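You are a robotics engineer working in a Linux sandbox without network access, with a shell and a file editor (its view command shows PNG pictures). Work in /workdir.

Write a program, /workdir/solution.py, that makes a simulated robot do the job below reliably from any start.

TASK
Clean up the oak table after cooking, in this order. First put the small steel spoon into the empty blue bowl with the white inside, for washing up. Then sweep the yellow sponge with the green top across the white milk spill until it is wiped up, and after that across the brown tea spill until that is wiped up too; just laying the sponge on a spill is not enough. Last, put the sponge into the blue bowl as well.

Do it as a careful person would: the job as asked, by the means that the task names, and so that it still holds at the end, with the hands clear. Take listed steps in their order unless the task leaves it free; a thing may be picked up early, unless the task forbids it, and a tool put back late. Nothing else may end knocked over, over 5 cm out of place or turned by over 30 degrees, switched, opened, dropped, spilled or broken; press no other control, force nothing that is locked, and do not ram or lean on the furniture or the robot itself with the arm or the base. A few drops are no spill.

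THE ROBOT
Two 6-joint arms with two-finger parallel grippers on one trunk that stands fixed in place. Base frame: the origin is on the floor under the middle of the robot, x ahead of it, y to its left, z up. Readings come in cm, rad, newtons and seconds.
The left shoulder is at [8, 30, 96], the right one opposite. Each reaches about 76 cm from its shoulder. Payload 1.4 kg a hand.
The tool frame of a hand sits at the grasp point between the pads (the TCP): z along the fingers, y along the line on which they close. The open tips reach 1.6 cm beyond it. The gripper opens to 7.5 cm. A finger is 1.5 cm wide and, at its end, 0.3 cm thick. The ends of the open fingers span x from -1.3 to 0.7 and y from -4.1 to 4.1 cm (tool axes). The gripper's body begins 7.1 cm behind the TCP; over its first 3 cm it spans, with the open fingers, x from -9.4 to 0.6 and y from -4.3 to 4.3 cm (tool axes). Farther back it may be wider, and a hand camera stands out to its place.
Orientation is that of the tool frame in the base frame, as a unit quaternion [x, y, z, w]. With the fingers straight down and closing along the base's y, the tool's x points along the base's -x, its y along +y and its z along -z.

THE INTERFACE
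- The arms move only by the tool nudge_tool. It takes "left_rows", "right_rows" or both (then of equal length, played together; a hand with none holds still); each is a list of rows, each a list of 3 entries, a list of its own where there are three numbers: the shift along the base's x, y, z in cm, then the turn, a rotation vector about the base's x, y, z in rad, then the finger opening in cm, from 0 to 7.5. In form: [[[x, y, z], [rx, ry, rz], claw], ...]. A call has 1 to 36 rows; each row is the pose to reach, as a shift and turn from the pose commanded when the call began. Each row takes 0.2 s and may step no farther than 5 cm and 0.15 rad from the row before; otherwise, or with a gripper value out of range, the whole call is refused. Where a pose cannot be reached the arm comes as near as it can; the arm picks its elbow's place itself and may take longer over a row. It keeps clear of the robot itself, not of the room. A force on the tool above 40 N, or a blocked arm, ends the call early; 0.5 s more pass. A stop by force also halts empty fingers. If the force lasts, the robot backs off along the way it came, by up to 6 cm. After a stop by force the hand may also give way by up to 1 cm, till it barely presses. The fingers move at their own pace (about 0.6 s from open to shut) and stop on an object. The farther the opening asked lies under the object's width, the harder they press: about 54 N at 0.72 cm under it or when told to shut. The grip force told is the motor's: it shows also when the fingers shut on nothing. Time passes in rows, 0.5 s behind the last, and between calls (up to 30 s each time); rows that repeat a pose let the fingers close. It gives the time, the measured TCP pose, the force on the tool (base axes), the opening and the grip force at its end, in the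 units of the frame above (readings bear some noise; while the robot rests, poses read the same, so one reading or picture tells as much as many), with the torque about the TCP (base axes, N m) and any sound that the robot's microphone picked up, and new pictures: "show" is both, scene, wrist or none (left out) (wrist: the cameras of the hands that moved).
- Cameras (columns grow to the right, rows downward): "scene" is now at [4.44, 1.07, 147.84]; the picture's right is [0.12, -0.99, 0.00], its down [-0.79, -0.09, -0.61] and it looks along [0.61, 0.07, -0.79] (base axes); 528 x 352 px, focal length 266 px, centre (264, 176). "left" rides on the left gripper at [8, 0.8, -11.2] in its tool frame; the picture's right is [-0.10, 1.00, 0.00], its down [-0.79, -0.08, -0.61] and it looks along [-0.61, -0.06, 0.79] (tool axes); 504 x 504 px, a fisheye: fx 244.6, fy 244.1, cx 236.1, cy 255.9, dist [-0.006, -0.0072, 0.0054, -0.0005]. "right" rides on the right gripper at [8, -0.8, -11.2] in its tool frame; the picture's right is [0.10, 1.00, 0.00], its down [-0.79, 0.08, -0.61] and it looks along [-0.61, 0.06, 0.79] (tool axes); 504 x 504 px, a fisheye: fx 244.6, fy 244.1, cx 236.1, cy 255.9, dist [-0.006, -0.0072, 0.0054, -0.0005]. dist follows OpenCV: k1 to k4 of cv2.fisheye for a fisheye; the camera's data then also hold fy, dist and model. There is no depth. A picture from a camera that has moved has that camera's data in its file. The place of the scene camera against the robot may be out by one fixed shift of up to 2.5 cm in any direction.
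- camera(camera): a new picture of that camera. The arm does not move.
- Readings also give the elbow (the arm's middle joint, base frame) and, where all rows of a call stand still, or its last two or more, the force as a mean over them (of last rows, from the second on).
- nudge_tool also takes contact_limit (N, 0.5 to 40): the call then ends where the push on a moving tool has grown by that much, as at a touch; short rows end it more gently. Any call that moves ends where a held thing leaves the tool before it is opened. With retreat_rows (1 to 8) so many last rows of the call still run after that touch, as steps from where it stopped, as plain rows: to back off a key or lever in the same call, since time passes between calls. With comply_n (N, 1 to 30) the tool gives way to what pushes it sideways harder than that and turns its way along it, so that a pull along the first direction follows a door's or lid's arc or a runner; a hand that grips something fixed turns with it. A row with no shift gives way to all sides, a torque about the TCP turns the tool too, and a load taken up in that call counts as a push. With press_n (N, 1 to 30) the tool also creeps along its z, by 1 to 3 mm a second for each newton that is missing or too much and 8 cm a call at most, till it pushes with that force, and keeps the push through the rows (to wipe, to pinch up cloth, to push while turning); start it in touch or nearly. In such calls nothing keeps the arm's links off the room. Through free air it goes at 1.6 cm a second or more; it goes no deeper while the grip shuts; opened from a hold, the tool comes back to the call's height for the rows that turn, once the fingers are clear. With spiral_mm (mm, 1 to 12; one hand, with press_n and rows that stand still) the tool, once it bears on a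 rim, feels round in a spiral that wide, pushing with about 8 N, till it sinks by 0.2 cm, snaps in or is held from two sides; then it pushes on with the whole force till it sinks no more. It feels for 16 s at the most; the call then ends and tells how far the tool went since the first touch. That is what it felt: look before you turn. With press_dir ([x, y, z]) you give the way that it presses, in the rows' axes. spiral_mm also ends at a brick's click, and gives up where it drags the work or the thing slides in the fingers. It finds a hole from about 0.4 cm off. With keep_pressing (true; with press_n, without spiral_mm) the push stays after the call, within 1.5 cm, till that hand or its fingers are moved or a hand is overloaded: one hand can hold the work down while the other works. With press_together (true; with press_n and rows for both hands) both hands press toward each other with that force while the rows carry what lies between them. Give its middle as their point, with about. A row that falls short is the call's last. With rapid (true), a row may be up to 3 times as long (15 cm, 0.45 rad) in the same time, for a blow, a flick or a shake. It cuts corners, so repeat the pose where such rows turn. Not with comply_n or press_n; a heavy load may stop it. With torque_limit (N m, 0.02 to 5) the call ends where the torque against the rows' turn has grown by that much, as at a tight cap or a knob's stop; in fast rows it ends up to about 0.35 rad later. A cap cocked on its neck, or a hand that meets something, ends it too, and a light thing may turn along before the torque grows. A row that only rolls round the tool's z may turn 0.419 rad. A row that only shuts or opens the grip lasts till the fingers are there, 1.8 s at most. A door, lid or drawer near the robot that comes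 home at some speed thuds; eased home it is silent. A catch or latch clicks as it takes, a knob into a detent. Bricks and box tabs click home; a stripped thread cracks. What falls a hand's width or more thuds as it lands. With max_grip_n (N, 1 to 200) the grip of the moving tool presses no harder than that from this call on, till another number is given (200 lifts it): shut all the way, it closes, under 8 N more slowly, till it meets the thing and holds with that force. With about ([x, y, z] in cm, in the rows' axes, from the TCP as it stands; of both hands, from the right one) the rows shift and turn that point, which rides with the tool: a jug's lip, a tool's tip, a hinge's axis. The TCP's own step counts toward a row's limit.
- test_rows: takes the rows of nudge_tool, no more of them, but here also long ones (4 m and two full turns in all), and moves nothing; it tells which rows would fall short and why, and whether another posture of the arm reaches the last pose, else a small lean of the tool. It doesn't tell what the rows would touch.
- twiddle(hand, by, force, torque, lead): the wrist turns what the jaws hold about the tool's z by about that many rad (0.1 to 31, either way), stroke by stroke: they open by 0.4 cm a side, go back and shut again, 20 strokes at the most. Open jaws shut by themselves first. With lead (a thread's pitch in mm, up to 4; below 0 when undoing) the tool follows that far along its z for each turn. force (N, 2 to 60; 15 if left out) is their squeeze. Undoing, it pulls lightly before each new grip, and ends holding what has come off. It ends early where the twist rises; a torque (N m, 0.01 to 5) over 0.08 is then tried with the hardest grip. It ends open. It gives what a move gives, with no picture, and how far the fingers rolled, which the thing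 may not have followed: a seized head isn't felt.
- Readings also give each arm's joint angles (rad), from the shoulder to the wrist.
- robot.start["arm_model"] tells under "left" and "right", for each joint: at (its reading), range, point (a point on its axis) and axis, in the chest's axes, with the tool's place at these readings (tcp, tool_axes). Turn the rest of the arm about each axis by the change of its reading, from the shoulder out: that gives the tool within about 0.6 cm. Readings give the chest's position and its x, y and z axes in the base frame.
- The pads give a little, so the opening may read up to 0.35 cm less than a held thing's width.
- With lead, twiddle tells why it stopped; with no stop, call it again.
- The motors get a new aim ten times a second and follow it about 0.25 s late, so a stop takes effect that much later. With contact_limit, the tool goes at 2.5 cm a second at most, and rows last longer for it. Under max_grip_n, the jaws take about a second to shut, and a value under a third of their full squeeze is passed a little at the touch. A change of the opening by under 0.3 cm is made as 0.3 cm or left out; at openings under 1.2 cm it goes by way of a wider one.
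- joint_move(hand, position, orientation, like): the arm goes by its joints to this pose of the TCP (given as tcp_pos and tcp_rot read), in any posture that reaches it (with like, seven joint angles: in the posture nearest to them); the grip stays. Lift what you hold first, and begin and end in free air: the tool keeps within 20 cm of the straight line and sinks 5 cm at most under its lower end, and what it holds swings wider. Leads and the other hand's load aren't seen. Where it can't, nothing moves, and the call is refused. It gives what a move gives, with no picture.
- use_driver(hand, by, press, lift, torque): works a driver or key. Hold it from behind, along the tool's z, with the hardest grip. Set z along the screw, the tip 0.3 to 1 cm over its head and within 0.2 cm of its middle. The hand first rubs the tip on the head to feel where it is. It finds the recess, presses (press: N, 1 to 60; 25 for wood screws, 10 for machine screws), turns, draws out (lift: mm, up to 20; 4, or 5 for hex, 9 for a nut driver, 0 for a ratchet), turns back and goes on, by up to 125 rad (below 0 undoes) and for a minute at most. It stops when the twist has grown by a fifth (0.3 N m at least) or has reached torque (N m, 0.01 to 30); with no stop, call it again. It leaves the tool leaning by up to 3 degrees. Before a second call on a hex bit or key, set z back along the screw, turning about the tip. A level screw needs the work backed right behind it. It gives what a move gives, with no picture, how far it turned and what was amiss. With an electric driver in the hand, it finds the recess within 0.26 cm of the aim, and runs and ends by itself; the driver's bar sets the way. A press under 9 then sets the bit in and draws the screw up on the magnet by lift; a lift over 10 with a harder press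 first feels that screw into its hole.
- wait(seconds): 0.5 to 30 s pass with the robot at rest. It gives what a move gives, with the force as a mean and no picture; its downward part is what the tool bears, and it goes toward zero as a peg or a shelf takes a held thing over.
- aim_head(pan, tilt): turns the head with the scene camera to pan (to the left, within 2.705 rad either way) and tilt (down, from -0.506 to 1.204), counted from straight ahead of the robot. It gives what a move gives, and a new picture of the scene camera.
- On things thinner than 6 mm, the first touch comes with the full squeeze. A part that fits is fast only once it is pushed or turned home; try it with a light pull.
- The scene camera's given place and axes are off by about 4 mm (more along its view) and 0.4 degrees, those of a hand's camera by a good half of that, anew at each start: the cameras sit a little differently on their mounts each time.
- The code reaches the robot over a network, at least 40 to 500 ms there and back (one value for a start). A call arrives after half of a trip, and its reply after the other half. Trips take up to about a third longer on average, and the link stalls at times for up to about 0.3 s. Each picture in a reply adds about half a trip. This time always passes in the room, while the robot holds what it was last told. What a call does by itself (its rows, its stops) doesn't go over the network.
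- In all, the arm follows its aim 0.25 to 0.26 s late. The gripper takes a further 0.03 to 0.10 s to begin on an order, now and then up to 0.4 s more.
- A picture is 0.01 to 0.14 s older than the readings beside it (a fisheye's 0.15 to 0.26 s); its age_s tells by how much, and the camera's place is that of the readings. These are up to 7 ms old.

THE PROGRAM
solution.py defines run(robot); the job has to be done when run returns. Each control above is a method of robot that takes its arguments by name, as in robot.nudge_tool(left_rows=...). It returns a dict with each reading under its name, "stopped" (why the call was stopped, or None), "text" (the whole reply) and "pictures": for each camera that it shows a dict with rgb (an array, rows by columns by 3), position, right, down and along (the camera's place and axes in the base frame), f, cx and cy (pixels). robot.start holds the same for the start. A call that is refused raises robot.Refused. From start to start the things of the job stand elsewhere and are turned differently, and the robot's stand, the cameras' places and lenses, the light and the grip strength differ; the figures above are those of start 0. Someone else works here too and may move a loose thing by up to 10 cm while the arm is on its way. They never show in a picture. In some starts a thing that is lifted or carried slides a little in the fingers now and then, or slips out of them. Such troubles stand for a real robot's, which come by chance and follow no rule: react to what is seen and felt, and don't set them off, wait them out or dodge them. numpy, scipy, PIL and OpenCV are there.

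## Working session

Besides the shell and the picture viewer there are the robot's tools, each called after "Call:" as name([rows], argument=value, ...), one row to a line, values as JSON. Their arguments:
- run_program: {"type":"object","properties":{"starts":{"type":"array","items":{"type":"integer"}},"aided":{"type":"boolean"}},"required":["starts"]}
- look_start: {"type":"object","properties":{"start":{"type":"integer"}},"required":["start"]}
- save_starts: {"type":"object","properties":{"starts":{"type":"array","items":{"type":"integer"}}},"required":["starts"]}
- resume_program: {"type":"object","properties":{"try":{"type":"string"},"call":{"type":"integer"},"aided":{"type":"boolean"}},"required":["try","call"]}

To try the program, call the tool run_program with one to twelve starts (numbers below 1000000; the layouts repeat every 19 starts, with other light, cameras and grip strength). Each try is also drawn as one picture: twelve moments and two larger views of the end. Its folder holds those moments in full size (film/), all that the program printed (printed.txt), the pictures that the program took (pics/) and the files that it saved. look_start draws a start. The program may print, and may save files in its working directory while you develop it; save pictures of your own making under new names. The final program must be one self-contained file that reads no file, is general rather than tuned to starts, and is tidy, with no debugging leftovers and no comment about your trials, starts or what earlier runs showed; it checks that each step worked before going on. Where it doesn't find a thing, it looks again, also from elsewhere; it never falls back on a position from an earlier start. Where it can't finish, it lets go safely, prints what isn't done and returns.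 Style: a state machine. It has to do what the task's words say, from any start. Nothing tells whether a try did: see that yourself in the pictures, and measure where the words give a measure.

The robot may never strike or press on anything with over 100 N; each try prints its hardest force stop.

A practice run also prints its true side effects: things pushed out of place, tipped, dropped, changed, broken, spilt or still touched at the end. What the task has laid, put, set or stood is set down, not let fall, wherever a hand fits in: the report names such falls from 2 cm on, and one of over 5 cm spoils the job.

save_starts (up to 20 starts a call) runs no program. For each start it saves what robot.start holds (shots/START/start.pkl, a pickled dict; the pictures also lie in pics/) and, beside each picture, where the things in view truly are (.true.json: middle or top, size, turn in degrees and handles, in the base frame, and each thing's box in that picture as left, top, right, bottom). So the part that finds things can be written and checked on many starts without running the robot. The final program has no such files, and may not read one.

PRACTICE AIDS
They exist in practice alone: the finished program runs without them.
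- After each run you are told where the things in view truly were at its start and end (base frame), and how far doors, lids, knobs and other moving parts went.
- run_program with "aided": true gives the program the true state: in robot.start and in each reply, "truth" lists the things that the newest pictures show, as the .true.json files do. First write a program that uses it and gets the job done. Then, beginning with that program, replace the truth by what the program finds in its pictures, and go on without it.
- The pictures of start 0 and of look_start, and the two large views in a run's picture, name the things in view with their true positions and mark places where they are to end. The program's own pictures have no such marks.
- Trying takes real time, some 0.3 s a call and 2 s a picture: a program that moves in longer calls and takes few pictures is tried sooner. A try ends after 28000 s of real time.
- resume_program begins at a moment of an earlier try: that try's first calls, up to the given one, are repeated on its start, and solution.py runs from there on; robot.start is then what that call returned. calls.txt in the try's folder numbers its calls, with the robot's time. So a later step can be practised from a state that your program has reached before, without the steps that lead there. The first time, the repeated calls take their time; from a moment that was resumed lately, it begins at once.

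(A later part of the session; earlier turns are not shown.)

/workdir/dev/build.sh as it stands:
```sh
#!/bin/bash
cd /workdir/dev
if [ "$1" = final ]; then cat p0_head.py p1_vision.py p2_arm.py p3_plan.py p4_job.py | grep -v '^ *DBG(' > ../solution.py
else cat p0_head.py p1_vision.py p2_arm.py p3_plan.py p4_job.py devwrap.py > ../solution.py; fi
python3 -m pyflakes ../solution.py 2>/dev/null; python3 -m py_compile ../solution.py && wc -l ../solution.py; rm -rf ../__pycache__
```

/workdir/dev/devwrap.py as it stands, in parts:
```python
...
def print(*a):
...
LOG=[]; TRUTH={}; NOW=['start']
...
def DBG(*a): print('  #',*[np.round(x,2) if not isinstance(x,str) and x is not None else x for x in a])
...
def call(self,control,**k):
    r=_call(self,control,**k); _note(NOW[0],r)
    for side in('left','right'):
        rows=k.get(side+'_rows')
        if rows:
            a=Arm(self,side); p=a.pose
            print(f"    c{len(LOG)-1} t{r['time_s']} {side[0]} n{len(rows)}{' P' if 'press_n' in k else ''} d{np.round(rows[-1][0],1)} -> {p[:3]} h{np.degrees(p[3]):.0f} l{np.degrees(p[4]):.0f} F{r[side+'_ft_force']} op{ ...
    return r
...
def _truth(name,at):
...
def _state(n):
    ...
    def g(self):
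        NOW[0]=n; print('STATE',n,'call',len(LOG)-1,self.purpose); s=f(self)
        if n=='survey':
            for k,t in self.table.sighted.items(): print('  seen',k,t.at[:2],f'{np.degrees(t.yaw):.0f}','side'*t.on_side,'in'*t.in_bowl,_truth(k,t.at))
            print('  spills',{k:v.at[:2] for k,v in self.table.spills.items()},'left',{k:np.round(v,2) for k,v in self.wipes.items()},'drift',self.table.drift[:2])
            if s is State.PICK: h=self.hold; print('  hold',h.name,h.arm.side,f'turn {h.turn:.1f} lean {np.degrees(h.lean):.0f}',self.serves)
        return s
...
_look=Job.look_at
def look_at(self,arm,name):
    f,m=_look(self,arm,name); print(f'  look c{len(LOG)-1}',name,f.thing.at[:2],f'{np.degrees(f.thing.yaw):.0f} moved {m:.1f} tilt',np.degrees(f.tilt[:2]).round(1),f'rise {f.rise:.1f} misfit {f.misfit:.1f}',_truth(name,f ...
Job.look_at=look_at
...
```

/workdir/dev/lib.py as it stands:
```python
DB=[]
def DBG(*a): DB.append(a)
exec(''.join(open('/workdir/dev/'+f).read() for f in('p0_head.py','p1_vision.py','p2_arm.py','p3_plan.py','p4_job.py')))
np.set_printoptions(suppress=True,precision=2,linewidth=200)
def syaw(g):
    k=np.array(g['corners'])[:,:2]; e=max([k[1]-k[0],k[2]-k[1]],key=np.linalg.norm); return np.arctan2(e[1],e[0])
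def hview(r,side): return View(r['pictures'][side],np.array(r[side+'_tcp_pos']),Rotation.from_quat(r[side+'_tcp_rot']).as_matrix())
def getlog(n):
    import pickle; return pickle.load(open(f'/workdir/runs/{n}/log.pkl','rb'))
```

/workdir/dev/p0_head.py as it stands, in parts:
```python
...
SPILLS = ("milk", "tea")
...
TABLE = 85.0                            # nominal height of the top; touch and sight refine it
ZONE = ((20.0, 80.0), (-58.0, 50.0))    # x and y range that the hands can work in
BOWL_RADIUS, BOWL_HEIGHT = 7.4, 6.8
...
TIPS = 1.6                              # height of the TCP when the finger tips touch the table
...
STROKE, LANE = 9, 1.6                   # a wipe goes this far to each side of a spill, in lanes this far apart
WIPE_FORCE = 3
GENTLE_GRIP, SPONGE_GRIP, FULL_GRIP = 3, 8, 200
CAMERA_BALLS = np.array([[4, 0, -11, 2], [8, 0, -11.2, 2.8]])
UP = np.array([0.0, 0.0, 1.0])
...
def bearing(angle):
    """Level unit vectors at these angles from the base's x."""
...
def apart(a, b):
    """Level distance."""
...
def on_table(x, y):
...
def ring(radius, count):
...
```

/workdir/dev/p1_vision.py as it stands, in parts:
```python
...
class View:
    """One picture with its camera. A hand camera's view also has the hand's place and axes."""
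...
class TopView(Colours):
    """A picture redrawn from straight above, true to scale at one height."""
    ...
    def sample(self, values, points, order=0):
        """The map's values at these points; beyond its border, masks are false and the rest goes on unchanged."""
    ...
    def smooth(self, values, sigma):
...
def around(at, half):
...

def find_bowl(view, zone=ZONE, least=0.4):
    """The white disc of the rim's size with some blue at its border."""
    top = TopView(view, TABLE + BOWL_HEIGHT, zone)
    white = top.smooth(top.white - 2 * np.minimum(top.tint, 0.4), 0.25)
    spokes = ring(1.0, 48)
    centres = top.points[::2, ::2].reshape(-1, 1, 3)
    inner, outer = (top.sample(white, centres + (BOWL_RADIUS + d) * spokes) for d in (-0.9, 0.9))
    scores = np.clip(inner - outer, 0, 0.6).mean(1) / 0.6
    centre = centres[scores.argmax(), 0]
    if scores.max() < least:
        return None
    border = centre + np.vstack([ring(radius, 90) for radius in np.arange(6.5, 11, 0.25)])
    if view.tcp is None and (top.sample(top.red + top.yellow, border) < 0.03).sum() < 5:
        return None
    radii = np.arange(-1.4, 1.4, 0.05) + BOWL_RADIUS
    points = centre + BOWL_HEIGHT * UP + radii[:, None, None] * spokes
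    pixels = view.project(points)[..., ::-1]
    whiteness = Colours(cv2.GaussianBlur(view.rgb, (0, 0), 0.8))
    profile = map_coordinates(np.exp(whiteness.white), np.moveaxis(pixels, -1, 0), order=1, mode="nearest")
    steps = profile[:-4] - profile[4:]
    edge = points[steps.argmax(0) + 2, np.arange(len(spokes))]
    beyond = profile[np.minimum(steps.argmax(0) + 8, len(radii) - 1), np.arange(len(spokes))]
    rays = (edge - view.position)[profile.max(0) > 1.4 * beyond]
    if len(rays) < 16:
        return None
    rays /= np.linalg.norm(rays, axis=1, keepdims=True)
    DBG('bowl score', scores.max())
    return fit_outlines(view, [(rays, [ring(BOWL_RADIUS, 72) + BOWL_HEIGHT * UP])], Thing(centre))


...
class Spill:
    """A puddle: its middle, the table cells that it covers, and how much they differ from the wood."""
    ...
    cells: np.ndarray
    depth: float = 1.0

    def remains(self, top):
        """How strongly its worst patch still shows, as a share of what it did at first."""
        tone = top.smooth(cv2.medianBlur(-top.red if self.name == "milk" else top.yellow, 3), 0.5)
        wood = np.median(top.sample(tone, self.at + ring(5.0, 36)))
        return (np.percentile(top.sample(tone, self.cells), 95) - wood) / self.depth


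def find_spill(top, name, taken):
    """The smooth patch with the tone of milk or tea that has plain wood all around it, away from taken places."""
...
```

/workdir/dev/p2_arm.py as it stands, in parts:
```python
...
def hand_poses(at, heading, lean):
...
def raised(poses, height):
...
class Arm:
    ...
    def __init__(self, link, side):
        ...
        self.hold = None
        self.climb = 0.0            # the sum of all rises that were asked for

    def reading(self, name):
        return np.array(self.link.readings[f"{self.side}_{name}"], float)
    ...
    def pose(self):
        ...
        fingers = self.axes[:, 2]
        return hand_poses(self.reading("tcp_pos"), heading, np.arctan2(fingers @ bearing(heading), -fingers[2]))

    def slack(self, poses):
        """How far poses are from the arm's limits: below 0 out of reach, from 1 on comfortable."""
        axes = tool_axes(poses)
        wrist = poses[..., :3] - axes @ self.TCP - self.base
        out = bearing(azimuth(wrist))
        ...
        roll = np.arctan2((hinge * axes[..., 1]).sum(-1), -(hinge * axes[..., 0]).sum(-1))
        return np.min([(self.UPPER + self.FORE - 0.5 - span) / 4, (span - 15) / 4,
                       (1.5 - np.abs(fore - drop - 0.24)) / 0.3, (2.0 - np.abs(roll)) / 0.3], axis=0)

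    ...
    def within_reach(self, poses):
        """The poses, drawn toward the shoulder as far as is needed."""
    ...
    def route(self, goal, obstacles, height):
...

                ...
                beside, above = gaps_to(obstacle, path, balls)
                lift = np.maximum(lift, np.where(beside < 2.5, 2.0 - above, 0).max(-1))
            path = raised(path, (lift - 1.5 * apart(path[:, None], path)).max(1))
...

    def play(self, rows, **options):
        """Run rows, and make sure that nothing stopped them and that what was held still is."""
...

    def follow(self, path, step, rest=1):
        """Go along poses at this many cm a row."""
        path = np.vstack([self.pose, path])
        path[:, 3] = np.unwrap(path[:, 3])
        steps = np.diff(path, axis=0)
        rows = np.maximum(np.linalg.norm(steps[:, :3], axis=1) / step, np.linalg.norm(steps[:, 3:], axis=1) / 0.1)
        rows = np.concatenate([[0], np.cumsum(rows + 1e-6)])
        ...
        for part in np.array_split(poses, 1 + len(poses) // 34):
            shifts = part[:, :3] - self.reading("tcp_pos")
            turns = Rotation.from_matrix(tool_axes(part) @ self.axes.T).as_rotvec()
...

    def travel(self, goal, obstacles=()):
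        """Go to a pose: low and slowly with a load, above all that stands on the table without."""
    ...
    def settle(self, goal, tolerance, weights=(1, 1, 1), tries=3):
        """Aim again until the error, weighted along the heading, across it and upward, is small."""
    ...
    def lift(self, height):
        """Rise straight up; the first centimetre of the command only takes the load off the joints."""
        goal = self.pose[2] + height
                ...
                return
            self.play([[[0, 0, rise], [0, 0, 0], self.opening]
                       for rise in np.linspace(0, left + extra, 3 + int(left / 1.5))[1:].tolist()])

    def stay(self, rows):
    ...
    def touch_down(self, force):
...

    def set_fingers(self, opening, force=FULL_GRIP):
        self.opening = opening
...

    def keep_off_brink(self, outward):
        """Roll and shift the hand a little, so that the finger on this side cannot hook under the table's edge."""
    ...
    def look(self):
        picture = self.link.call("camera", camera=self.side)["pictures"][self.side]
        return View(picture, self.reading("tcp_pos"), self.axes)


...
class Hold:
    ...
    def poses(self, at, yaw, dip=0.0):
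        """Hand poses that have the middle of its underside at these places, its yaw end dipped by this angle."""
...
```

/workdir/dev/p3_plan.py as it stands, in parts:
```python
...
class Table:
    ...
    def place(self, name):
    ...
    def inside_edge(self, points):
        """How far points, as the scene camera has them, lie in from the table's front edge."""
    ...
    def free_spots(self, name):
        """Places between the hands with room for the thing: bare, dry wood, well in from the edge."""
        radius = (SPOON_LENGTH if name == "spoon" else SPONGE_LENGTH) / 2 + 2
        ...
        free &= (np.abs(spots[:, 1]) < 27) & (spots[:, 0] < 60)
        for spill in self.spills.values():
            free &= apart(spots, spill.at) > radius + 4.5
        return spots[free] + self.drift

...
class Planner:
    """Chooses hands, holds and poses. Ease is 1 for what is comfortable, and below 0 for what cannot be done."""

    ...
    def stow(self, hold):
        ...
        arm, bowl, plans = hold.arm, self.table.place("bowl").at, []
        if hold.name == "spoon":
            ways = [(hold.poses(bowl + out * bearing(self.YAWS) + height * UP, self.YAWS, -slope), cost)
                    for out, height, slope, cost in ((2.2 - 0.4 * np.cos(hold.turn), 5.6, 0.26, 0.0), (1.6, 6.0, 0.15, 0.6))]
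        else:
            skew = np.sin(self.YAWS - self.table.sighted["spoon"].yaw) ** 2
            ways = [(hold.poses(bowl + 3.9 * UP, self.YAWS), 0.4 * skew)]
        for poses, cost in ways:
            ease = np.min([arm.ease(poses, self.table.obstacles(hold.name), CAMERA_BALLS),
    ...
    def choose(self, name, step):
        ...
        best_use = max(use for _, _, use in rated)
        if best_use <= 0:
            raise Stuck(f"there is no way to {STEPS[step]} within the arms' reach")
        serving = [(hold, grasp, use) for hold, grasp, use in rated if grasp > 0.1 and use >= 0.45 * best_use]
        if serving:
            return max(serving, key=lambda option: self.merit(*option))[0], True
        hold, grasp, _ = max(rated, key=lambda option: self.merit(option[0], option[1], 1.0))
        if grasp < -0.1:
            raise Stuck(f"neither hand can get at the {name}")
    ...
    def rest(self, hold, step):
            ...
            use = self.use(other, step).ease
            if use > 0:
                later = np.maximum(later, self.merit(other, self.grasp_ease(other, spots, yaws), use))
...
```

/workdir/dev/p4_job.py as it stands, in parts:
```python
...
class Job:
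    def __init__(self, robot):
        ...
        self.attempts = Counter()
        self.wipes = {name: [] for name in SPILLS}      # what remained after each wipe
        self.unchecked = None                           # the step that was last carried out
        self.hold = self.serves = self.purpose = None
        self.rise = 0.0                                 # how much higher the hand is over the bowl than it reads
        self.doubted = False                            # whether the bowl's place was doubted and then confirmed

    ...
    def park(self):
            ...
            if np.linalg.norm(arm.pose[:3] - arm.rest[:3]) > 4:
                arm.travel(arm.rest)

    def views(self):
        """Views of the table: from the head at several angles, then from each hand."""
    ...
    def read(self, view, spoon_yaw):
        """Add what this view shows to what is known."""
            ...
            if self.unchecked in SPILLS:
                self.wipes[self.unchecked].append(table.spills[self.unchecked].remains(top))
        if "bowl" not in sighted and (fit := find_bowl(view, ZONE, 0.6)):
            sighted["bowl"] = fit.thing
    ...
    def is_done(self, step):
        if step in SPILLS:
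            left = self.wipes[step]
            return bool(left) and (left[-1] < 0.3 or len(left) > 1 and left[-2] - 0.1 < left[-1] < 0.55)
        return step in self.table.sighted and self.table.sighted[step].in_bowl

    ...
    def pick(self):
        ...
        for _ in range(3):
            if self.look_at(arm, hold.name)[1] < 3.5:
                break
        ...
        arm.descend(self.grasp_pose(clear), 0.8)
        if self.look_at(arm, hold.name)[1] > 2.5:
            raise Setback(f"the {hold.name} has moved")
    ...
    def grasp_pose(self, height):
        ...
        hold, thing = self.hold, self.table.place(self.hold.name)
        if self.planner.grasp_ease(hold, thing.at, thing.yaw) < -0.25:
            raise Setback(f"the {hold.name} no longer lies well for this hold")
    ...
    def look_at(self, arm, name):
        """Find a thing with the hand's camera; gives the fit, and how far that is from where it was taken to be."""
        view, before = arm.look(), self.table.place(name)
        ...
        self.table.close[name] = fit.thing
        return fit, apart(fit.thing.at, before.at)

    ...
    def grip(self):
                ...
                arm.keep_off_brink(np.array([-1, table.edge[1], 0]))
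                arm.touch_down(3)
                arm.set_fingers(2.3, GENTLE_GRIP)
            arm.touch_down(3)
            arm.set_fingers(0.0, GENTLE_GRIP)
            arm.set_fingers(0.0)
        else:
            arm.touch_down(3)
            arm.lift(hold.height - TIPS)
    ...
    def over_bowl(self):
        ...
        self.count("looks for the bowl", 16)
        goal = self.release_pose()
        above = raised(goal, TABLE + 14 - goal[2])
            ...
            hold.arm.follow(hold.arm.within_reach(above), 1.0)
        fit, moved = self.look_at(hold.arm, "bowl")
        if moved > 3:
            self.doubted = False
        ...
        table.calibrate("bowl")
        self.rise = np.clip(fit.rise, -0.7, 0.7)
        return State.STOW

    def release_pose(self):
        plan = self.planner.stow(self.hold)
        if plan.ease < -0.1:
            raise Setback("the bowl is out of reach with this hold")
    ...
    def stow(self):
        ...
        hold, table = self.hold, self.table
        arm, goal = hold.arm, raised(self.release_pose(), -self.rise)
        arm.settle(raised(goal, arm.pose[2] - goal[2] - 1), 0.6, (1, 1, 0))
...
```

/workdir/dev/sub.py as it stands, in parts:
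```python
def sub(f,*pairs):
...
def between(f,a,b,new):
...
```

```bash
cd /workdir/dev; cat sub.py; python3 - <<'E'
exec(open('sub.py').read())
sub('p2_arm.py',
("""        self.climb = 0.0            # the sum of all rises that were asked for
""","""        self.climb = 0.0            # the sum of all rises that were asked for
        self.sag = 0.0              # how much lower the hand is than it reads, by sight and touch
"""),
("""        return hand_poses(self.reading("tcp_pos"), heading, np.arctan2(fingers @ bearing(heading), -fingers[2]))
""","""        lean = np.arctan2(fingers @ bearing(heading), -fingers[2])
        return hand_poses(self.reading("tcp_pos") - self.sag * UP, heading, lean)
"""),
("wrist = poses[..., :3] - axes @ self.TCP - self.base","wrist = poses[..., :3] + self.sag * UP - axes @ self.TCP - self.base"),
("(self.UPPER + self.FORE - 0.5 - span) / 4","(self.UPPER + self.FORE - 1.4 - span) / 3.5"),
("np.where(beside < 2.5, 2.0 - above, 0)","np.where(beside < 4, 3.0 - above, 0)"),
('''        """Go along poses at this many cm a row."""''','''        """Go along poses at this many cm a row; slower near the arm's limits, where friction reads as force."""'''),
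("""        steps = np.diff(path, axis=0)
        rows = np.maximum(np.linalg.norm(steps[:, :3], axis=1) / step,""","""        steps, pace = np.diff(path, axis=0), np.minimum(step, self.top_pace(path[1:]))
        rows = np.maximum(np.linalg.norm(steps[:, :3], axis=1) / pace,"""),
("""shifts = part[:, :3] - self.reading("tcp_pos")""","""shifts = part[:, :3] - self.pose[:3]"""),
("""    def play(self, rows, **options):""","""    def top_pace(self, poses):
        \"\"\"The longest row that is safe here: with the arm stretched, the joints' friction reads as a great force.\"\"\"
        return 0.6 + 3 * np.maximum(self.slack(poses), 0)

    def play(self, rows, **options):"""),
('''"""Go along poses at this many cm a row; slower near the arm's limits, where friction reads as force."""''','''"""Go along poses at this many cm a row."""'''),
('''        """Rise straight up; the first centimetre of the command only takes the load off the joints."""''',
 '''        """Rise, straight up where the arm reaches; the command's first centimetre only unloads the joints."""'''),
("""            self.play([[[0, 0, rise], [0, 0, 0], self.opening]
                       for rise in np.linspace(0, left + extra, 3 + int(left / 1.5))[1:].tolist()])
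""","""            top = self.within_reach(raised(self.pose, left + extra))
            shift = top[:3] - self.pose[:3]
            rows = min(36, 2 + int(np.linalg.norm(shift) / min(1.8, self.top_pace(top))))
            self.play([[part.tolist(), [0, 0, 0], self.opening] for part in np.linspace(0, shift, rows + 1)[1:]])
"""),
("""        return View(picture, self.reading("tcp_pos"), self.axes)""",
"""        picture = {**picture, "position": np.array(picture["position"]) - self.sag * UP}
        return View(picture, self.pose[:3], self.axes)"""),
("""    def set_fingers(""","""    def learn_sag(self, more):
        self.sag = float(np.clip(self.sag + more, -1.2, 2.8))

    def set_fingers("""),
)
sub('p1_vision.py',
("""    depth: float = 1.0

""","""    depth: float = 1.0
    left: tuple = ()            # what remained after each wipe

    @property
    def gone(self):
        \"\"\"Whether next to nothing is left, or only a faint mark that another wipe did not change.\"\"\"
        before, now = (1.0, 1.0, *self.left)[-2:]
        return now < 0.3 or before - 0.1 < now < 0.55

"""))
sub('p3_plan.py',
("""        for spill in self.spills.values():
            free &= apart(spots, spill.at) > radius + 4.5
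""","""        for spill in self.spills.values():
            free &= spill.gone | (apart(spots, spill.at - [2, 0, 0]) > radius + 5)
"""),
('''"""Places between the hands with room for the thing: bare, dry wood, well in from the edge."""''','''"""Places between the hands for the thing: on bare wood, well in from the edge, hiding no spill."""'''))
sub('p4_job.py',
("""        self.wipes = {name: [] for name in SPILLS}      # what remained after each wipe
""",""),
("""        self.rise = 0.0                                 # how much higher the hand is over the bowl than it reads
""",""),
("""                self.wipes[self.unchecked].append(table.spills[self.unchecked].remains(top))
""","""                spill = table.spills[self.unchecked]
                spill.left += (spill.remains(top),)
"""),
("""            left = self.wipes[step]
            return bool(left) and (left[-1] < 0.3 or len(left) > 1 and left[-2] - 0.1 < left[-1] < 0.55)
""","""            return step in self.table.spills and self.table.spills[step].gone
"""),
("""                arm.travel(arm.rest)
""","""                arm.travel(arm.rest)
            arm.sag = 0.0
"""),
("""if self.look_at(arm, hold.name)[1] < 3.5""","""if self.look_at(arm, hold.name) < 3.5"""),
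("""if self.look_at(arm, hold.name)[1] > 2.5""","""if self.look_at(arm, hold.name) > 2.5"""),
('''"""Find a thing with the hand's camera; gives the fit, and how far that is from where it was taken to be."""''','''"""Find a thing with the hand's camera; gives how far it is from where it was taken to be."""'''),
("""        return fit, apart(fit.thing.at, before.at)""","""        arm.learn_sag(-fit.rise)
        DBG('look', name, fit.thing.at[:2], np.degrees(fit.thing.yaw), 'tilt', np.degrees(fit.tilt[:2]), 'rise', fit.rise, 'sag', arm.sag, 'misfit', fit.misfit)
        return apart(fit.thing.at, before.at)"""),
("""            arm.touch_down(3)
            arm.set_fingers(0.0, GENTLE_GRIP)
            arm.set_fingers(0.0)
        else:
            arm.touch_down(3)
""","""        arm.touch_down(3)
        arm.learn_sag(arm.pose[2] - TABLE - TIPS)
        if hold.name == "spoon":
            arm.set_fingers(0.0, GENTLE_GRIP)
            arm.set_fingers(0.0)
        else:
"""),
("""        if hold.name == "spoon":
            if table.inside_edge(table.sighted["spoon"].at + goal[:3] - table.place("spoon").at) < 5:
                arm.keep_off_brink(np.array([-1, table.edge[1], 0]))
                arm.touch_down(3)
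                arm.set_fingers(2.3, GENTLE_GRIP)
""","""        if hold.name == "spoon" and table.inside_edge(table.sighted["spoon"].at + goal[:3] - table.place("spoon").at) < 5:
            arm.keep_off_brink(np.array([-1, table.edge[1], 0]))
            arm.touch_down(3)
            arm.set_fingers(2.3, GENTLE_GRIP)
"""),
("""        fit, moved = self.look_at(hold.arm, "bowl")
        if moved > 3:""","""        if self.look_at(hold.arm, "bowl") > 3:"""),
("""        self.rise = np.clip(fit.rise, -0.7, 0.7)
""",""),
("raised(self.release_pose(), -self.rise)","self.release_pose()"),
)
sub('devwrap.py',
("{k:np.round(v,2) for k,v in self.wipes.items()}","{k:np.round(v.left,2).tolist() for k,v in self.table.spills.items()}"),
("""    f,m=_look(self,arm,name); print(f'  look c{len(LOG)-1}',name,f.thing.at[:2],f'{np.degrees(f.thing.yaw):.0f} moved {m:.1f} tilt',np.degrees(f.tilt[:2]).round(1),f'rise {f.rise:.1f} misfit {f.misfit:.1f}',_truth(name,f.thing.at)); return f,m""",
"""    m=_look(self,arm,name); print(f'  look c{len(LOG)-1}',name,f'moved {m:.1f}',_truth(name,self.table.close[name].at)); return m"""),
("op{r[side+'_opening']}","j{r[side+'_joint angles'][3]:.2f} op{r[side+'_opening']}"))
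E
./build.sh; python3 tp.py; python3 - <<'E'
from lib import *
L=getlog('016_start53'); r={**L[149][1],**L[150][1]}
for sag in (0,1,2,2.5):
    p=dict(r['pictures']['right']); p['position']=np.array(p['position'])-sag*UP
    v=View(p,np.array(r['right_tcp_pos'])-sag*UP,Rotation.from_quat(r['right_tcp_rot']).as_matrix())
    DB.clear(); f=find_bowl(v,around(on_table(59,-25.4),20)); print(sag,DB,f)
E
```

```text
def sub(f,*pairs):
    s=open(f).read()
    for a,b in pairs:
        assert s.count(a)==1,(f,s.count(a),a); s=s.replace(a,b)
    open(f,'w').write(s)
def between(f,a,b,new):
    s=open(f).read(); i=s.index(a); j=s.index(b,i); open(f,'w').write(s[:i]+new+s[j:])
1311 ../solution.py
0 | spoon r t0 l25 g0.7 u0.6 | milk l t3 l35 g1.0 u1.0 len18 | tea l t3 l45 g1.0 u0.3 len16 | sponge l t3 l25 g1.0 u-2.6 RELOC  0.8
1 | spoon r t0 l20 g1.0 u1.0 | milk l t3 l25 g1.0 u1.0 len18 | tea l t3 l40 g1.0 u1.0 len18 | sponge r t0 l45 g0.4 u1.0  0.8
2 | spoon r t3 l30 g1.0 u1.0 | milk l t3 l35 g1.0 u1.0 len18 | tea l t3 l45 g1.0 u0.3 len16 | sponge l t3 l25 g1.0 u-3.8 RELOC  0.7
3 | spoon r t0 l20 g0.8 u1.0 | milk l t3 l30 g1.0 u1.0 len18 | tea r t3 l45 g1.0 u1.0 len18 | sponge r t3 l45 g1.0 u1.0  0.7
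4 | spoon r t3 l25 g1.0 u1.0 | milk l t3 l25 g1.0 u1.0 len18 | tea l t3 l45 g1.0 u1.0 len18 | sponge l t3 l25 g1.0 u-2.4 RELOC  0.8
5 | spoon r t3 l40 g1.0 u1.0 | milk l t3 l30 g1.0 u1.0 len18 | tea r t0 l40 g1.0 u1.0 len18 | sponge r t0 l40 g1.0 u0.9  0.8
6 | spoon r t3 l35 g1.0 u1.0 | milk l t3 l35 g1.0 u1.0 len16 | tea l t3 l25 g1.0 u-0.9 RELOC len4 | sponge l t3 l25 g1.0 u-4.6 RELOC  0.8
7 | spoon r t3 l25 g1.0 u1.0 | milk l t3 l25 g1.0 u1.0 len18 | tea l t3 l35 g1.0 u0.8 len14 | sponge r t3 l30 g1.0 u0.9  0.8
9 | spoon r t3 l25 g1.0 u1.0 | milk l t3 l25 g1.0 u1.0 len18 | tea l t3 l35 g1.0 u1.0 len18 | sponge r t3 l45 g1.0 u0.9  0.8
10 | spoon r t3 l25 g1.0 u1.0 | milk l t3 l25 g1.0 u1.0 len18 | tea l t3 l35 g1.0 u1.0 len18 | sponge r t3 l40 g1.0 u0.9  0.8
11 | spoon r t3 l25 g1.0 u1.0 | milk l t3 l30 g1.0 u1.0 len17 | tea l t3 l45 g1.0 u1.0 len18 | sponge r t3 l45 g0.4 u0.9  0.8
12 | spoon r t3 l25 g1.0 u1.0 | milk l t3 l25 g1.0 u1.0 len18 | tea r t0 l30 g1.0 u1.0 len18 | sponge r t0 l20 g1.0 u0.9  0.8
13 | spoon r t3 l25 g1.0 u1.0 | milk l t3 l25 g1.0 u1.0 len18 | tea l t3 l45 g1.0 u1.0 len18 | sponge l t3 l25 g1.0 u-2.6 RELOC  0.8
14 | spoon r t3 l25 g1.0 u1.0 | milk l t3 l25 g1.0 u1.0 len18 | tea l t3 l40 g1.0 u1.0 len18 | sponge l t3 l25 g1.0 u-3.8 RELOC  0.8
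15 | spoon r t3 l40 g1.0 u1.0 | milk l t3 l30 g1.0 u1.0 len18 | tea l t3 l45 g1.0 u0.9 len18 | sponge l t3 l25 g1.0 u-3.9 RELOC  0.7
16 | spoon r t0 l20 g1.0 u1.0 | milk l t3 l35 g1.0 u1.0 len18 | tea l t3 l45 g1.0 u0.3 len16 | sponge l t3 l25 g1.0 u-3.2 RELOC  0.7
17 | spoon r t0 l45 g0.7 u-0.0 RELOC | milk l t3 l35 g1.0 u1.0 len16 | tea r t3 l45 g1.0 u0.4 len15 | sponge r t3 l25 g1.0 u1.0  0.9
18 | spoon r t0 l20 g1.0 u1.0 | milk r t3 l45 g1.0 u1.0 len16 | tea r t3 l40 g1.0 u1.0 len18 | sponge r t3 l25 g1.0 u1.0  0.8
0 [('bowl score', np.float32(0.580705))] Fit(thing=Thing(at=array([ 69.94, -32.61,  85.  ]), yaw=np.float64(1.3531368295360635), on_side=False, in_bowl=False), tilt=array([-0.19,  0.08,  0.  ]), rise=np.float64(0.8273120431654717), misfit=np.float64(0.652855214629119), cost=np.float64(39.31611629957662))
1 [('bowl score', np.float32(0.62000304))] Fit(thing=Thing(at=array([ 67.49, -31.55,  85.  ]), yaw=np.float64(-1.1639254230336213), on_side=False, in_bowl=False), tilt=array([-0.13,  0.09,  0.  ]), rise=np.float64(1.4376676401543933), misfit=np.float64(2.515565669432947), cost=np.float64(84.03883904524756))
2 [('bowl score', np.float32(0.73449475))] Fit(thing=Thing(at=array([ 61.43, -28.79,  85.  ]), yaw=np.float64(0.036578351972957744), on_side=False, in_bowl=False), tilt=array([0.06, 0.07, 0.  ]), rise=np.float64(0.7781495830370829), misfit=np.float64(1.1832768251813277), cost=np.float64(28.531358203834653))
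2.5 [('bowl score', np.float32(0.7638397))] Fit(thing=Thing(at=array([ 61.37, -28.81,  85.  ]), yaw=np.float64(0.0900269103758644), on_side=False, in_bowl=False), tilt=array([0.06, 0.08, 0.  ]), rise=np.float64(1.2286782218124734), misfit=np.float64(1.2565203491965857), cost=np.float64(46.54700446973293))
```

```bash
cd /workdir/dev; cat t13.py | head -30; cat ds.py | head -30; python3 - <<'E'
exec(open('sub.py').read())
between('p1_vision.py','def find_bowl(','    radii = np.arange(-1.4',
'''def find_bowl(view, zone=ZONE, least=0.4):
    """The white disc of the rim's size with some blue at its border."""
    spokes = ring(1.0, 48)

    def best_disc(height):
        top = TopView(view, TABLE + height, zone)
        white = top.smooth(top.white - 2 * np.minimum(top.tint, 0.4), 0.25)
        centres = top.points[::2, ::2].reshape(-1, 1, 3)
        inner, outer = (top.sample(white, centres + (BOWL_RADIUS + d) * spokes) for d in (-0.9, 0.9))
        scores = np.clip(inner - outer, 0, 0.6).mean(1) / 0.6
        return scores.max(), centres[scores.argmax(), 0], height, top

    doubts = (0,) if view.tcp is None else (-1.2, 0, 1.2, 2.4)
    score, centre, height, top = max((best_disc(BOWL_HEIGHT + doubt) for doubt in doubts), key=lambda disc: disc[0])
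    if score < least:
        return None
    border = centre + np.vstack([ring(radius, 90) for radius in np.arange(6.5, 11, 0.25)])
    if view.tcp is None and (top.sample(top.red + top.yellow, border) < 0.03).sum() < 5:
        return None
''')
sub('p1_vision.py',("points = centre + BOWL_HEIGHT * UP + radii","points = centre + height * UP + radii"),("DBG('bowl score', scores.max())","DBG('bowl score', score, height)"))
sub('p3_plan.py',
("""            ways = [(hold.poses(bowl + 3.9 * UP, self.YAWS), 0.4 * skew)]
""","""            ways = [(hold.poses(bowl + height * UP, self.YAWS, -rear * np.cos(hold.turn)), cost + 0.4 * skew * (1 - cost))
                    for height, rear, cost in ((3.9, 0.0, 0.0), (4.7, 0.3, 0.8))]
"""),
("""        if best_use <= 0:
""","""        if best_use < HOPELESS:
"""),
("""        serving = [(hold, grasp, use) for hold, grasp, use in rated if grasp > 0.1 and use >= 0.45 * best_use]
""","""        enough = min(0.45 * best_use, best_use - 0.1)
        serving = [(hold, grasp, use) for hold, grasp, use in rated if grasp > 0.1 and use >= enough]
"""),
("        if grasp < -0.1:","        if grasp < HOPELESS:"),
("            if use > 0:","            if use >= HOPELESS:"),
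("Ease is 1 for what is comfortable, and below 0 for what cannot be done.","Ease is 1 for what is comfortable, and below 0 for what falls short."))
sub('p4_job.py',("plan.ease < -0.1","plan.ease < HOPELESS"),("thing.yaw) < -0.25","thing.yaw) < HOPELESS - 0.1"),
("""        if hold.name == "spoon":
            hold.arm.follow(hold.arm.within_reach(above), 1.0)
""","""        if abs(above[4] - hold.lean) > 0.05:
            hold.arm.follow(hold.arm.within_reach(above), 1.0)
"""))
sub('p0_head.py',("WIPE_FORCE = 3\n","WIPE_FORCE = 3\nHOPELESS = -0.2                         # the ease below which a pose is not tried\n"))
E
cat > t22.py <<'E'
from lib import *; import glob,os,time
res=[]
for d in sorted(glob.glob('/workdir/runs/01[06]_start*')):
    n=os.path.basename(d); L=getlog(n); R={}
    for i,(tag,r) in enumerate(L):
        R.update(r)
        if tag=='over_bowl' and r.get('pictures'):
            side=list(r['pictures'])[0]; T=[t for t in r['truth'] if t['name']=='cereal bowl']
            if not T: continue
            c=on_table(*T[0]['centre'][:2]); o=f'{n} {i}'
            for sag in(-2,-1,0,1):
                p=dict(r['pictures'][side]); p['position']=np.array(p['position'])-sag*UP
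                v=View(p,np.array(R[side+'_tcp_pos'])-sag*UP,Rotation.from_quat(R[side+'_tcp_rot']).as_matrix())
                DB.clear(); t0=time.time(); f=find_bowl(v,around(c,20))
                o+=' | None' if f is None else f' | {DB[0][1]:.2f} {(f.thing.at-c)[:2].round(1)} r{f.rise-sag:+.1f}'
            print(o,f'{time.time()-t0:.1f}')
E
python3 t22.py
```

```text
from lib import *; from ds import *
from PIL import Image
ims=[]
for nm,L,T in logs('00[2-9]_*'):
  T=dict(T); last=None
  for j,(tag,r) in enumerate(L):
    for t in r.get('truth') or []: T[t['name']]=t
    if 'left_tcp_pos' in r: last=r
    for side in('left','right'):
      if side not in (r.get('pictures') or {}) or tag=='start' or 'cereal bowl' not in T: continue
      tcp=np.array(last[side+'_tcp_pos']); R=Rotation.from_quat(last[side+'_tcp_rot']).as_matrix()
      c=np.array(T['cereal bowl']['centre'])
      if apart(c,tcp)>7: continue
      v=View(r['pictures'][side],tcp,R); DB.clear()
      f=find_bowl(v,around(c,20))
      print(nm,j,tag,side,f'z{tcp[2]-85:.1f} l{np.degrees(np.arccos(-R[2,2])):.0f}',DB and round(float(DB[0][1]),2), f and ((f.thing.at-c)[:2].round(1),np.degrees(f.tilt[:2]).round(1),round(f.rise,1),round(f.misfit,1)))
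import pickle,glob,numpy as np
def logs(pat):
    for d in sorted(glob.glob('/workdir/runs/'+pat)):
        try: L=pickle.load(open(d+'/log.pkl','rb'))
        except FileNotFoundError: continue
        T={}
        for tag,r in L:
            for t in r.get('truth') or []: T.setdefault(t['name'],t)
        yield d.split('/')[-1],L,T
def masala(T):
    if 'round steel masala box' in T: return np.array(T['round steel masala box']['centre'])*[1,1,0]+[0,0,85]
    return np.array(T['wooden tikki presser']['centre'])*[1,1,0]+[3.1,87.8,85]
010_start40 51 | 0.71 [-0.1 -0.2] r-0.3 | 0.71 [-0.2 -0.1] r-0.4 | 0.72 [-0.1 -0.2] r-0.5 | 0.72 [-0.1 -0.2] r-0.5 0.3
010_start40 167 | 0.98 [-0.1  0.1] r-0.3 | 0.98 [-0.1  0.2] r-0.4 | 0.97 [-0.1  0.1] r-0.4 | 0.96 [-0.2  0.1] r-0.4 0.3
010_start41 15 | 0.97 [ 0.2 -0.1] r-0.0 | 0.97 [ 0.2 -0.1] r-0.0 | 0.97 [ 0.2 -0.1] r-0.0 | 0.96 [ 0.2 -0.1] r-0.0 0.3
010_start41 133 | 0.72 [0.2 0. ] r+0.1 | 0.71 [ 0.1 -0.1] r+0.0 | 0.70 [0.2 0. ] r+0.0 | 0.70 [0.5 0.1] r+0.2 0.3
010_start42 16 | 0.76 [-0.1  0.3] r+0.0 | 0.75 [-0.1  0.3] r+0.0 | 0.75 [-0.1  0.3] r-0.1 | 0.69 [-0.2  0.3] r-0.1 0.2
010_start42 131 | 0.71 [-0.3  0.4] r-0.0 | 0.72 [-0.2  0.4] r-0.1 | 0.72 [-0.2  0.4] r-0.1 | 0.71 [-0.2  0.4] r-0.1 0.3
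010_start43 17 | 0.77 [ 0.1 -0.1] r+0.5 | 0.76 [ 0.1 -0.1] r+0.4 | 0.78 [ 0.1 -0.1] r+0.4 | 0.69 [ 0.1 -0.1] r+0.4 0.2
010_start43 134 | 0.84 [0.1 0.2] r+0.8 | 0.83 [0.2 0.2] r+0.8 | 0.83 [0.1 0.2] r+0.8 | 0.81 [0.1 0.2] r+0.8 0.2
010_start44 26 | 0.96 [0.4 0.1] r+0.5 | 0.96 [0.4 0.1] r+0.5 | 0.96 [0.5 0.1] r+0.4 | 0.96 [0.5 0.1] r+0.4 0.3
010_start44 148 | 0.83 [0.4 0.3] r+0.4 | 0.84 [0.4 0.3] r+0.4 | 0.82 [0.4 0.4] r+0.4 | 0.83 [0.4 0.3] r+0.4 0.3
010_start47 15 | 0.78 [-0.1 -0.2] r+0.1 | 0.78 [-0.1 -0.3] r+0.0 | 0.77 [-0.  -0.2] r-0.1 | 0.78 [-0.1 -0.2] r-0.1 0.4
010_start47 157 | 0.68 [-0.1  0.2] r+0.0 | 0.69 [-0.2  0. ] r-0.0 | 0.70 [-0.1  0.1] r-0.0 | 0.70 [-0.1  0.1] r-0.0 0.3
010_start48 17 | 0.79 [ 0.1 -0. ] r+0.4 | 0.78 [ 0.1 -0. ] r+0.4 | 0.79 [ 0.1 -0. ] r+0.3 | 0.79 [ 0.1 -0. ] r+0.3 0.3
010_start48 128 | 0.68 [ 0.2 -0. ] r+0.3 | 0.68 [ 0.1 -0.1] r+0.3 | 0.68 [ 0.1 -0.1] r+0.3 | 0.69 [ 0.2 -0. ] r+0.3 0.3
010_start49 16 | 0.82 [-0.2 -0.3] r-0.1 | 0.83 [-0.2 -0.4] r-0.1 | 0.83 [-0.2 -0.3] r-0.2 | 0.85 [-0.2 -0.3] r-0.2 0.3
010_start49 135 | 0.68 [-0.2 -0.3] r-0.1 | 0.69 [-0.2 -0.4] r-0.1 | 0.69 [-0.2 -0.4] r-0.1 | 0.68 [-0.1 -0.4] r-0.2 0.3
010_start50 17 | 0.73 [ 0.2 -0.4] r-0.3 | 0.73 [ 0.1 -0.4] r-0.3 | 0.74 [ 0.2 -0.4] r-0.4 | 0.74 [ 0.2 -0.4] r-0.4 0.3
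010_start50 130 | 0.68 [ 0.3 -0.1] r-0.3 | 0.68 [ 0.2 -0.2] r-0.4 | 0.67 [ 0.3 -0.1] r-0.4 | 0.65 [ 0.2 -0.2] r-0.4 0.2
010_start52 27 | 0.70 [-0.  0.] r-0.4 | 0.70 [ 0.5 -0.1] r-0.3 | 0.67 [-0.2  0. ] r-0.6 | 0.63 [-0.2  0. ] r-0.6 0.3
010_start52 124 | 0.68 [-0.2 -0.3] r-0.6 | 0.68 [-0.2 -0.3] r-0.6 | 0.67 [-0.2 -0.3] r-0.7 | 0.68 [-0.2 -0.3] r-0.7 0.4
016_start43 19 | 0.89 [ 0.1 -0.1] r+0.5 | 0.89 [ 0.1 -0.1] r+0.5 | 0.89 [ 0.1 -0.1] r+0.4 | 0.83 [ 0.1 -0.1] r+0.4 0.2
016_start43 140 | 0.75 [-0.5  0.1] r+0.7 | 0.76 [-0.5  0. ] r+0.6 | 0.74 [0.2 0.3] r+0.8 | 0.74 [-0.6  0.2] r+0.5 0.3
016_start44 21 | 0.86 [0.5 0.2] r+0.5 | 0.86 [0.5 0.1] r+0.5 | 0.87 [0.5 0.1] r+0.4 | 0.83 [0.5 0.2] r+0.4 0.2
016_start44 187 | 0.73 [0.4 0.3] r+0.4 | 0.73 [0.5 0.3] r+0.4 | 0.74 [0.5 0.4] r+0.4 | 0.74 [0.4 0.2] r+0.4 0.2
016_start47 35 | 0.83 [-0.1 -0.3] r+0.0 | 0.84 [-0.1 -0.3] r+0.0 | 0.83 [-0.1 -0.3] r-0.0 | 0.83 [-0.1 -0.3] r-0.0 0.2
016_start47 142 | 0.67 [-0.1  0.1] r-0.1 | 0.67 [-0.1  0.2] r-0.1 | 0.66 [-0.1  0.1] r-0.1 | 0.66 [-0.1  0.1] r-0.1 0.2
016_start51 21 | 0.73 [1. 0.] r+0.4 | 0.73 [ 0.2 -0.1] r-0.0 | 0.70 [-0.2 -0.3] r-0.1 | 0.65 [-0.3 -0.4] r-0.2 0.2
016_start51 138 | 0.65 [-0.5 -0.3] r-0.1 | 0.65 [-0.4 -0.2] r-0.1 | 0.65 [-0.4 -0.3] r-0.1 | 0.65 [-0.4 -0.2] r-0.1 0.2
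016_start52 18 | 0.70 [-0.2  0.1] r-0.4 | 0.69 [-0.2  0.1] r-0.5 | 0.65 [-0.1 -0. ] r-0.5 | 0.63 [-0.2  0. ] r-0.6 0.2
016_start52 130 | 0.67 [-0.2 -0.2] r-0.7 | 0.68 [-0.2 -0.2] r-0.7 | 0.67 [-0.2 -0.2] r-0.7 | 0.68 [-0.2 -0.2] r-0.7 0.2
016_start53 32 | 0.68 [0.7 0.4] r-1.2 | 0.69 [0.5 0.4] r-1.3 | 0.69 [0.5 0.4] r-1.3 | 0.69 [0.5 0.4] r-1.4 0.2
016_start53 150 | 0.60 [ 7.5 -2.7] r+1.4 | 0.65 [0.7 0.6] r-1.1 | 0.76 [0.5 0.4] r-1.3 | 0.76 [0.6 0.5] r-1.2 0.3
```

```bash
cd /workdir/dev; python3 - <<'E'
exec(open('sub.py').read())
sub('p4_job.py',("""        arm.learn_sag(-fit.rise)
""","""        if name == "bowl" or abs(fit.rise) > 1:
            arm.learn_sag(-fit.rise)
"""))
E
cat mkexp.sh; cat > x1.py <<'E'
def _run(robot):
    j=Job(robot); a=j.arms[1]; a.opening=0.0
    for k in range(3):
        try:
            print('slack',a.slack(a.pose)); a.lift(3); break
        except Setback as e: print('Setback',e)
    p=a.pose
    for goal in ([66.5,-32,101,0,0.78],[66.5,-32,98,0,0.78],[66.5,-32,103,0,0.78],[55,-32,103,0,0.7]):
        try:
            g=np.array(goal); a.follow(a.within_reach(g),2.5); a.settle(g,0.5)
        except Setback as e: print('Setback',e)
E
./mkexp.sh x1.py; tail -3 ../runs/016_start53/calls.txt; sed -n 150,156p ../runs/016_start53/calls.txt
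```

```text
#!/bin/bash
# build an experiment: parts + dev wrapper + the given file (which redefines _run)
cd /workdir/dev; cat p0_head.py p1_vision.py p2_arm.py p3_plan.py p4_job.py devwrap.py $1 > ../solution.py
169 386.6 s nudge_tool
170 388.9 s nudge_tool
171 392.5 s nudge_tool
150 351.0 s camera
151 353.8 s nudge_tool
152 355.3 s nudge_tool
153 356.6 s nudge_tool
154 358.1 s nudge_tool
155 359.6 s nudge_tool
156 361.1 s nudge_tool
```

Call:
resume_program(try="016_start53", call=153, aided=true)

```text
start 53: the program ran to its end; ended at 374 s after 8 calls; force stops 1, the hardest at 40 N; side effects: sponge is still touched; picture: runs/017_start53/film.png
truly, at the start (base frame, cm): steel spice spoon middle [34.2, -5.9, 85.6], turned -81.0 degrees; cereal bowl middle [59.9, -25.7, 88.4], turned 93.0 degrees; sponge middle [45.7, 21.2, 86.6]; salt cup middle [65.6, 40.2, 86.8], turned -90.0 degrees; red chilli powder cup middle [69.0, 33.3, 86.8], turned -90.0 degrees; round steel masala box middle [71.1, 39.3, 86.7], turned -90.0 degrees; wooden tikki presser middle [68.0, -48.5, 90.8], turned -90.0 degrees; long dried red chilli middle [73.9, -26.5, 85.5], turned -90.0 degrees; turmeric cup middle [69.8, 46.1, 86.8], turned -90.0 degrees; coriander powder cup middle [75.7, 34.6, 86.8], turned -90.0 degrees; dry mango powder cup middle [75.6, 42.0, 86.8], turned -90.0 degrees
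truly, at the end (base frame, cm): steel spice spoon middle [58.3, -28.7, 89.6], turned 177.0 degrees; cereal bowl middle [61.1, -29.1, 88.4], turned 87.0 degrees; sponge middle [56.6, -31.9, 99.7]; long dried red chilli middle [73.9, -26.5, 85.5], turned -90.0 degrees; wooden tikki presser middle [68.0, -48.5, 90.8], turned -90.0 degrees; curled dried red chilli middle [84.3, -26.4, 85.7], turned -90.0 degrees; small black clay pot middle [91.0, -32.3, 89.2], turned -122.0 degrees; salt cup middle [65.6, 40.2, 86.8], turned -90.0 degrees; round wooden board middle [73.0, -66.0, 86.0], turned -70.0 degrees; smallest raw taro slice middle [93.6, -24.8, 85.3], turned -90.0 degrees; narrow raw taro slice middle [94.7, -27.0, 85.3], turned -90.0 degrees
truly, parts that move: hob's higher key slides from 0 (shut) to 2 (open) mm: -0 at the start, -0 to -0 on the way, -0 at the end
```

```bash
cd /workdir/dev; cut -c1-160 ../runs/017_start53/dev.txt; ./build.sh; python3 ev.py 'c1[0-9] |Setb|STATE' 016_start47 | head -30
```

```text
slack -0.20333881616857802
    c1 t359.1 r n8 d[-3.   0.1  3.7] -> [ 60.94 -31.98  99.4 ] h0 l34 F[9.7, 0.5, 3.3] j0.72 op4.41 g5.3  
    c2 t361.9 r n9 d[4.3 0.  1.6] -> [ 64.99 -32.18 102.02] h-0 l46 F[-9.4, 0.2, -4.2] j0.73 op4.41 g5.8  
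    c3 t363.4 r n3 d[ 0.3  0.2 -1. ] -> [ 65.44 -32.02 101.09] h-0 l45 F[-7.8, 0.1, -3.1] j0.70 op4.41 g6.2  
    c4 t365.4 r n5 d[ 1.1  0.  -3.1] -> [ 66.39 -31.98  97.9 ] h-0 l44 F[-7.2, 0.0, -2.1] j0.75 op4.41 g5.3  
    c5 t368.3 r n10 d[-2.4  0.1  5.1] -> [ 64.3  -31.98 101.96] h-0 l44 F[5.3, 0.1, 1.7] j0.68 op4.41 g5.5  
    c6 t369.9 r n3 d[-0.3  0.1  1. ] -> [ 63.99 -31.93 102.87] h-0 l45 F[10.0, -0.3, 4.6] j0.72 op4.41 g5.1  
    c7 t371.9 r n5 d[-9.  -0.1  0.1] -> [ 55.04 -31.83 104.24] h0 l41 F[2.0, 0.2, 1.8] j1.25 op4.41 g5.0  
    c8 t373.3 r n2 d[-0.  -0.2 -1.2] -> [ 54.74 -31.99 103.01] h0 l40 F[0.4, 1.0, 1.4] j1.29 op4.41 g5.7  
1320 ../solution.py
== 016_start47
   STATE survey call 0 None
   STATE pick call 3 spoon
   STATE grip call 9 spoon
   c10 t20.4 r n2 d[-0.1 0.4 -1.5] -> [33.46 -4.96 87.85] h60 l25 F[1.2, -0.4, 2.6] op4.49 g0.1
   c11 t22.6 r n8 P d[0 0 0] -> [33.41 -5.01 86.96] h60 l25 F[-0.4, 0.0, 5.8] op4.49 g0.0
   c12 t28.0 r n12 d[0 0 0] -> [33.81 -5. 86.95] h60 l26 F[-1.8, -2.4, 3.5] op1.16 g5.7
   c13 t29.6 r n5 d[0 0 0] -> [33.82 -5. 86.95] h60 l26 F[-1.3, -1.5, 3.8] op1.05 g50.1
   c14 t30.8 r n3 d[0. 0. 3.2] -> [33.23 -5.42 88.61] h59 l23 F[-0.5, -1.0, -3.1] op1.05 g49.8
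   c15 t31.7 r n2 d[0. 0. 1.] -> [33.28 -5.37 89.56] h59 l23 F[1.1, -0.6, -2.1] op1.05 g49.5
   STATE over_bowl call 15 spoon
   c16 t33.9 r n13 d[ 14.2 -18.4 9.4] -> [ 41.52 -12.64 91.91] h36 l26 F[-0.1, 0.6, -0.3] op0.0 g25.5 stopped in row 6 (right hand): the held thing left the tool; the comman
   Setback: the spoon slipped out of the right hand.
   STATE recover call 16 spoon
   c17 t35.8 r n5 d[0 0 0] -> [ 41.52 -12.64 91.9 ] h36 l26 F[0.4, 0.8, 0.8] op4.45 g0.0
   c18 t38.0 r n7 d[0. 0. 6.] -> [ 41.47 -12.64 97.14] h36 l25 F[0.3, 0.1, -2.4] op4.45 g0.0
   STATE survey call 18 spoon
   c19 t41.4 r n14 d[-13.5 -32.4 5.9] -> [ 28.13 -45.06 103.36] h-28 l17 F[0.7, -0.3, -2.2] op4.45 g0.2
   STATE pick call 20 spoon
   STATE grip call 27 spoon
   STATE over_bowl call 32 spoon
   STATE stow call 35 spoon
   STATE survey call 44 spoon
   STATE pick call 46 milk
   STATE grip call 52 milk
   STATE wipe call 59 milk
   STATE set_down call 79 tea
   STATE survey call 84 tea
   STATE pick call 86 tea
   STATE grip call 92 tea
```

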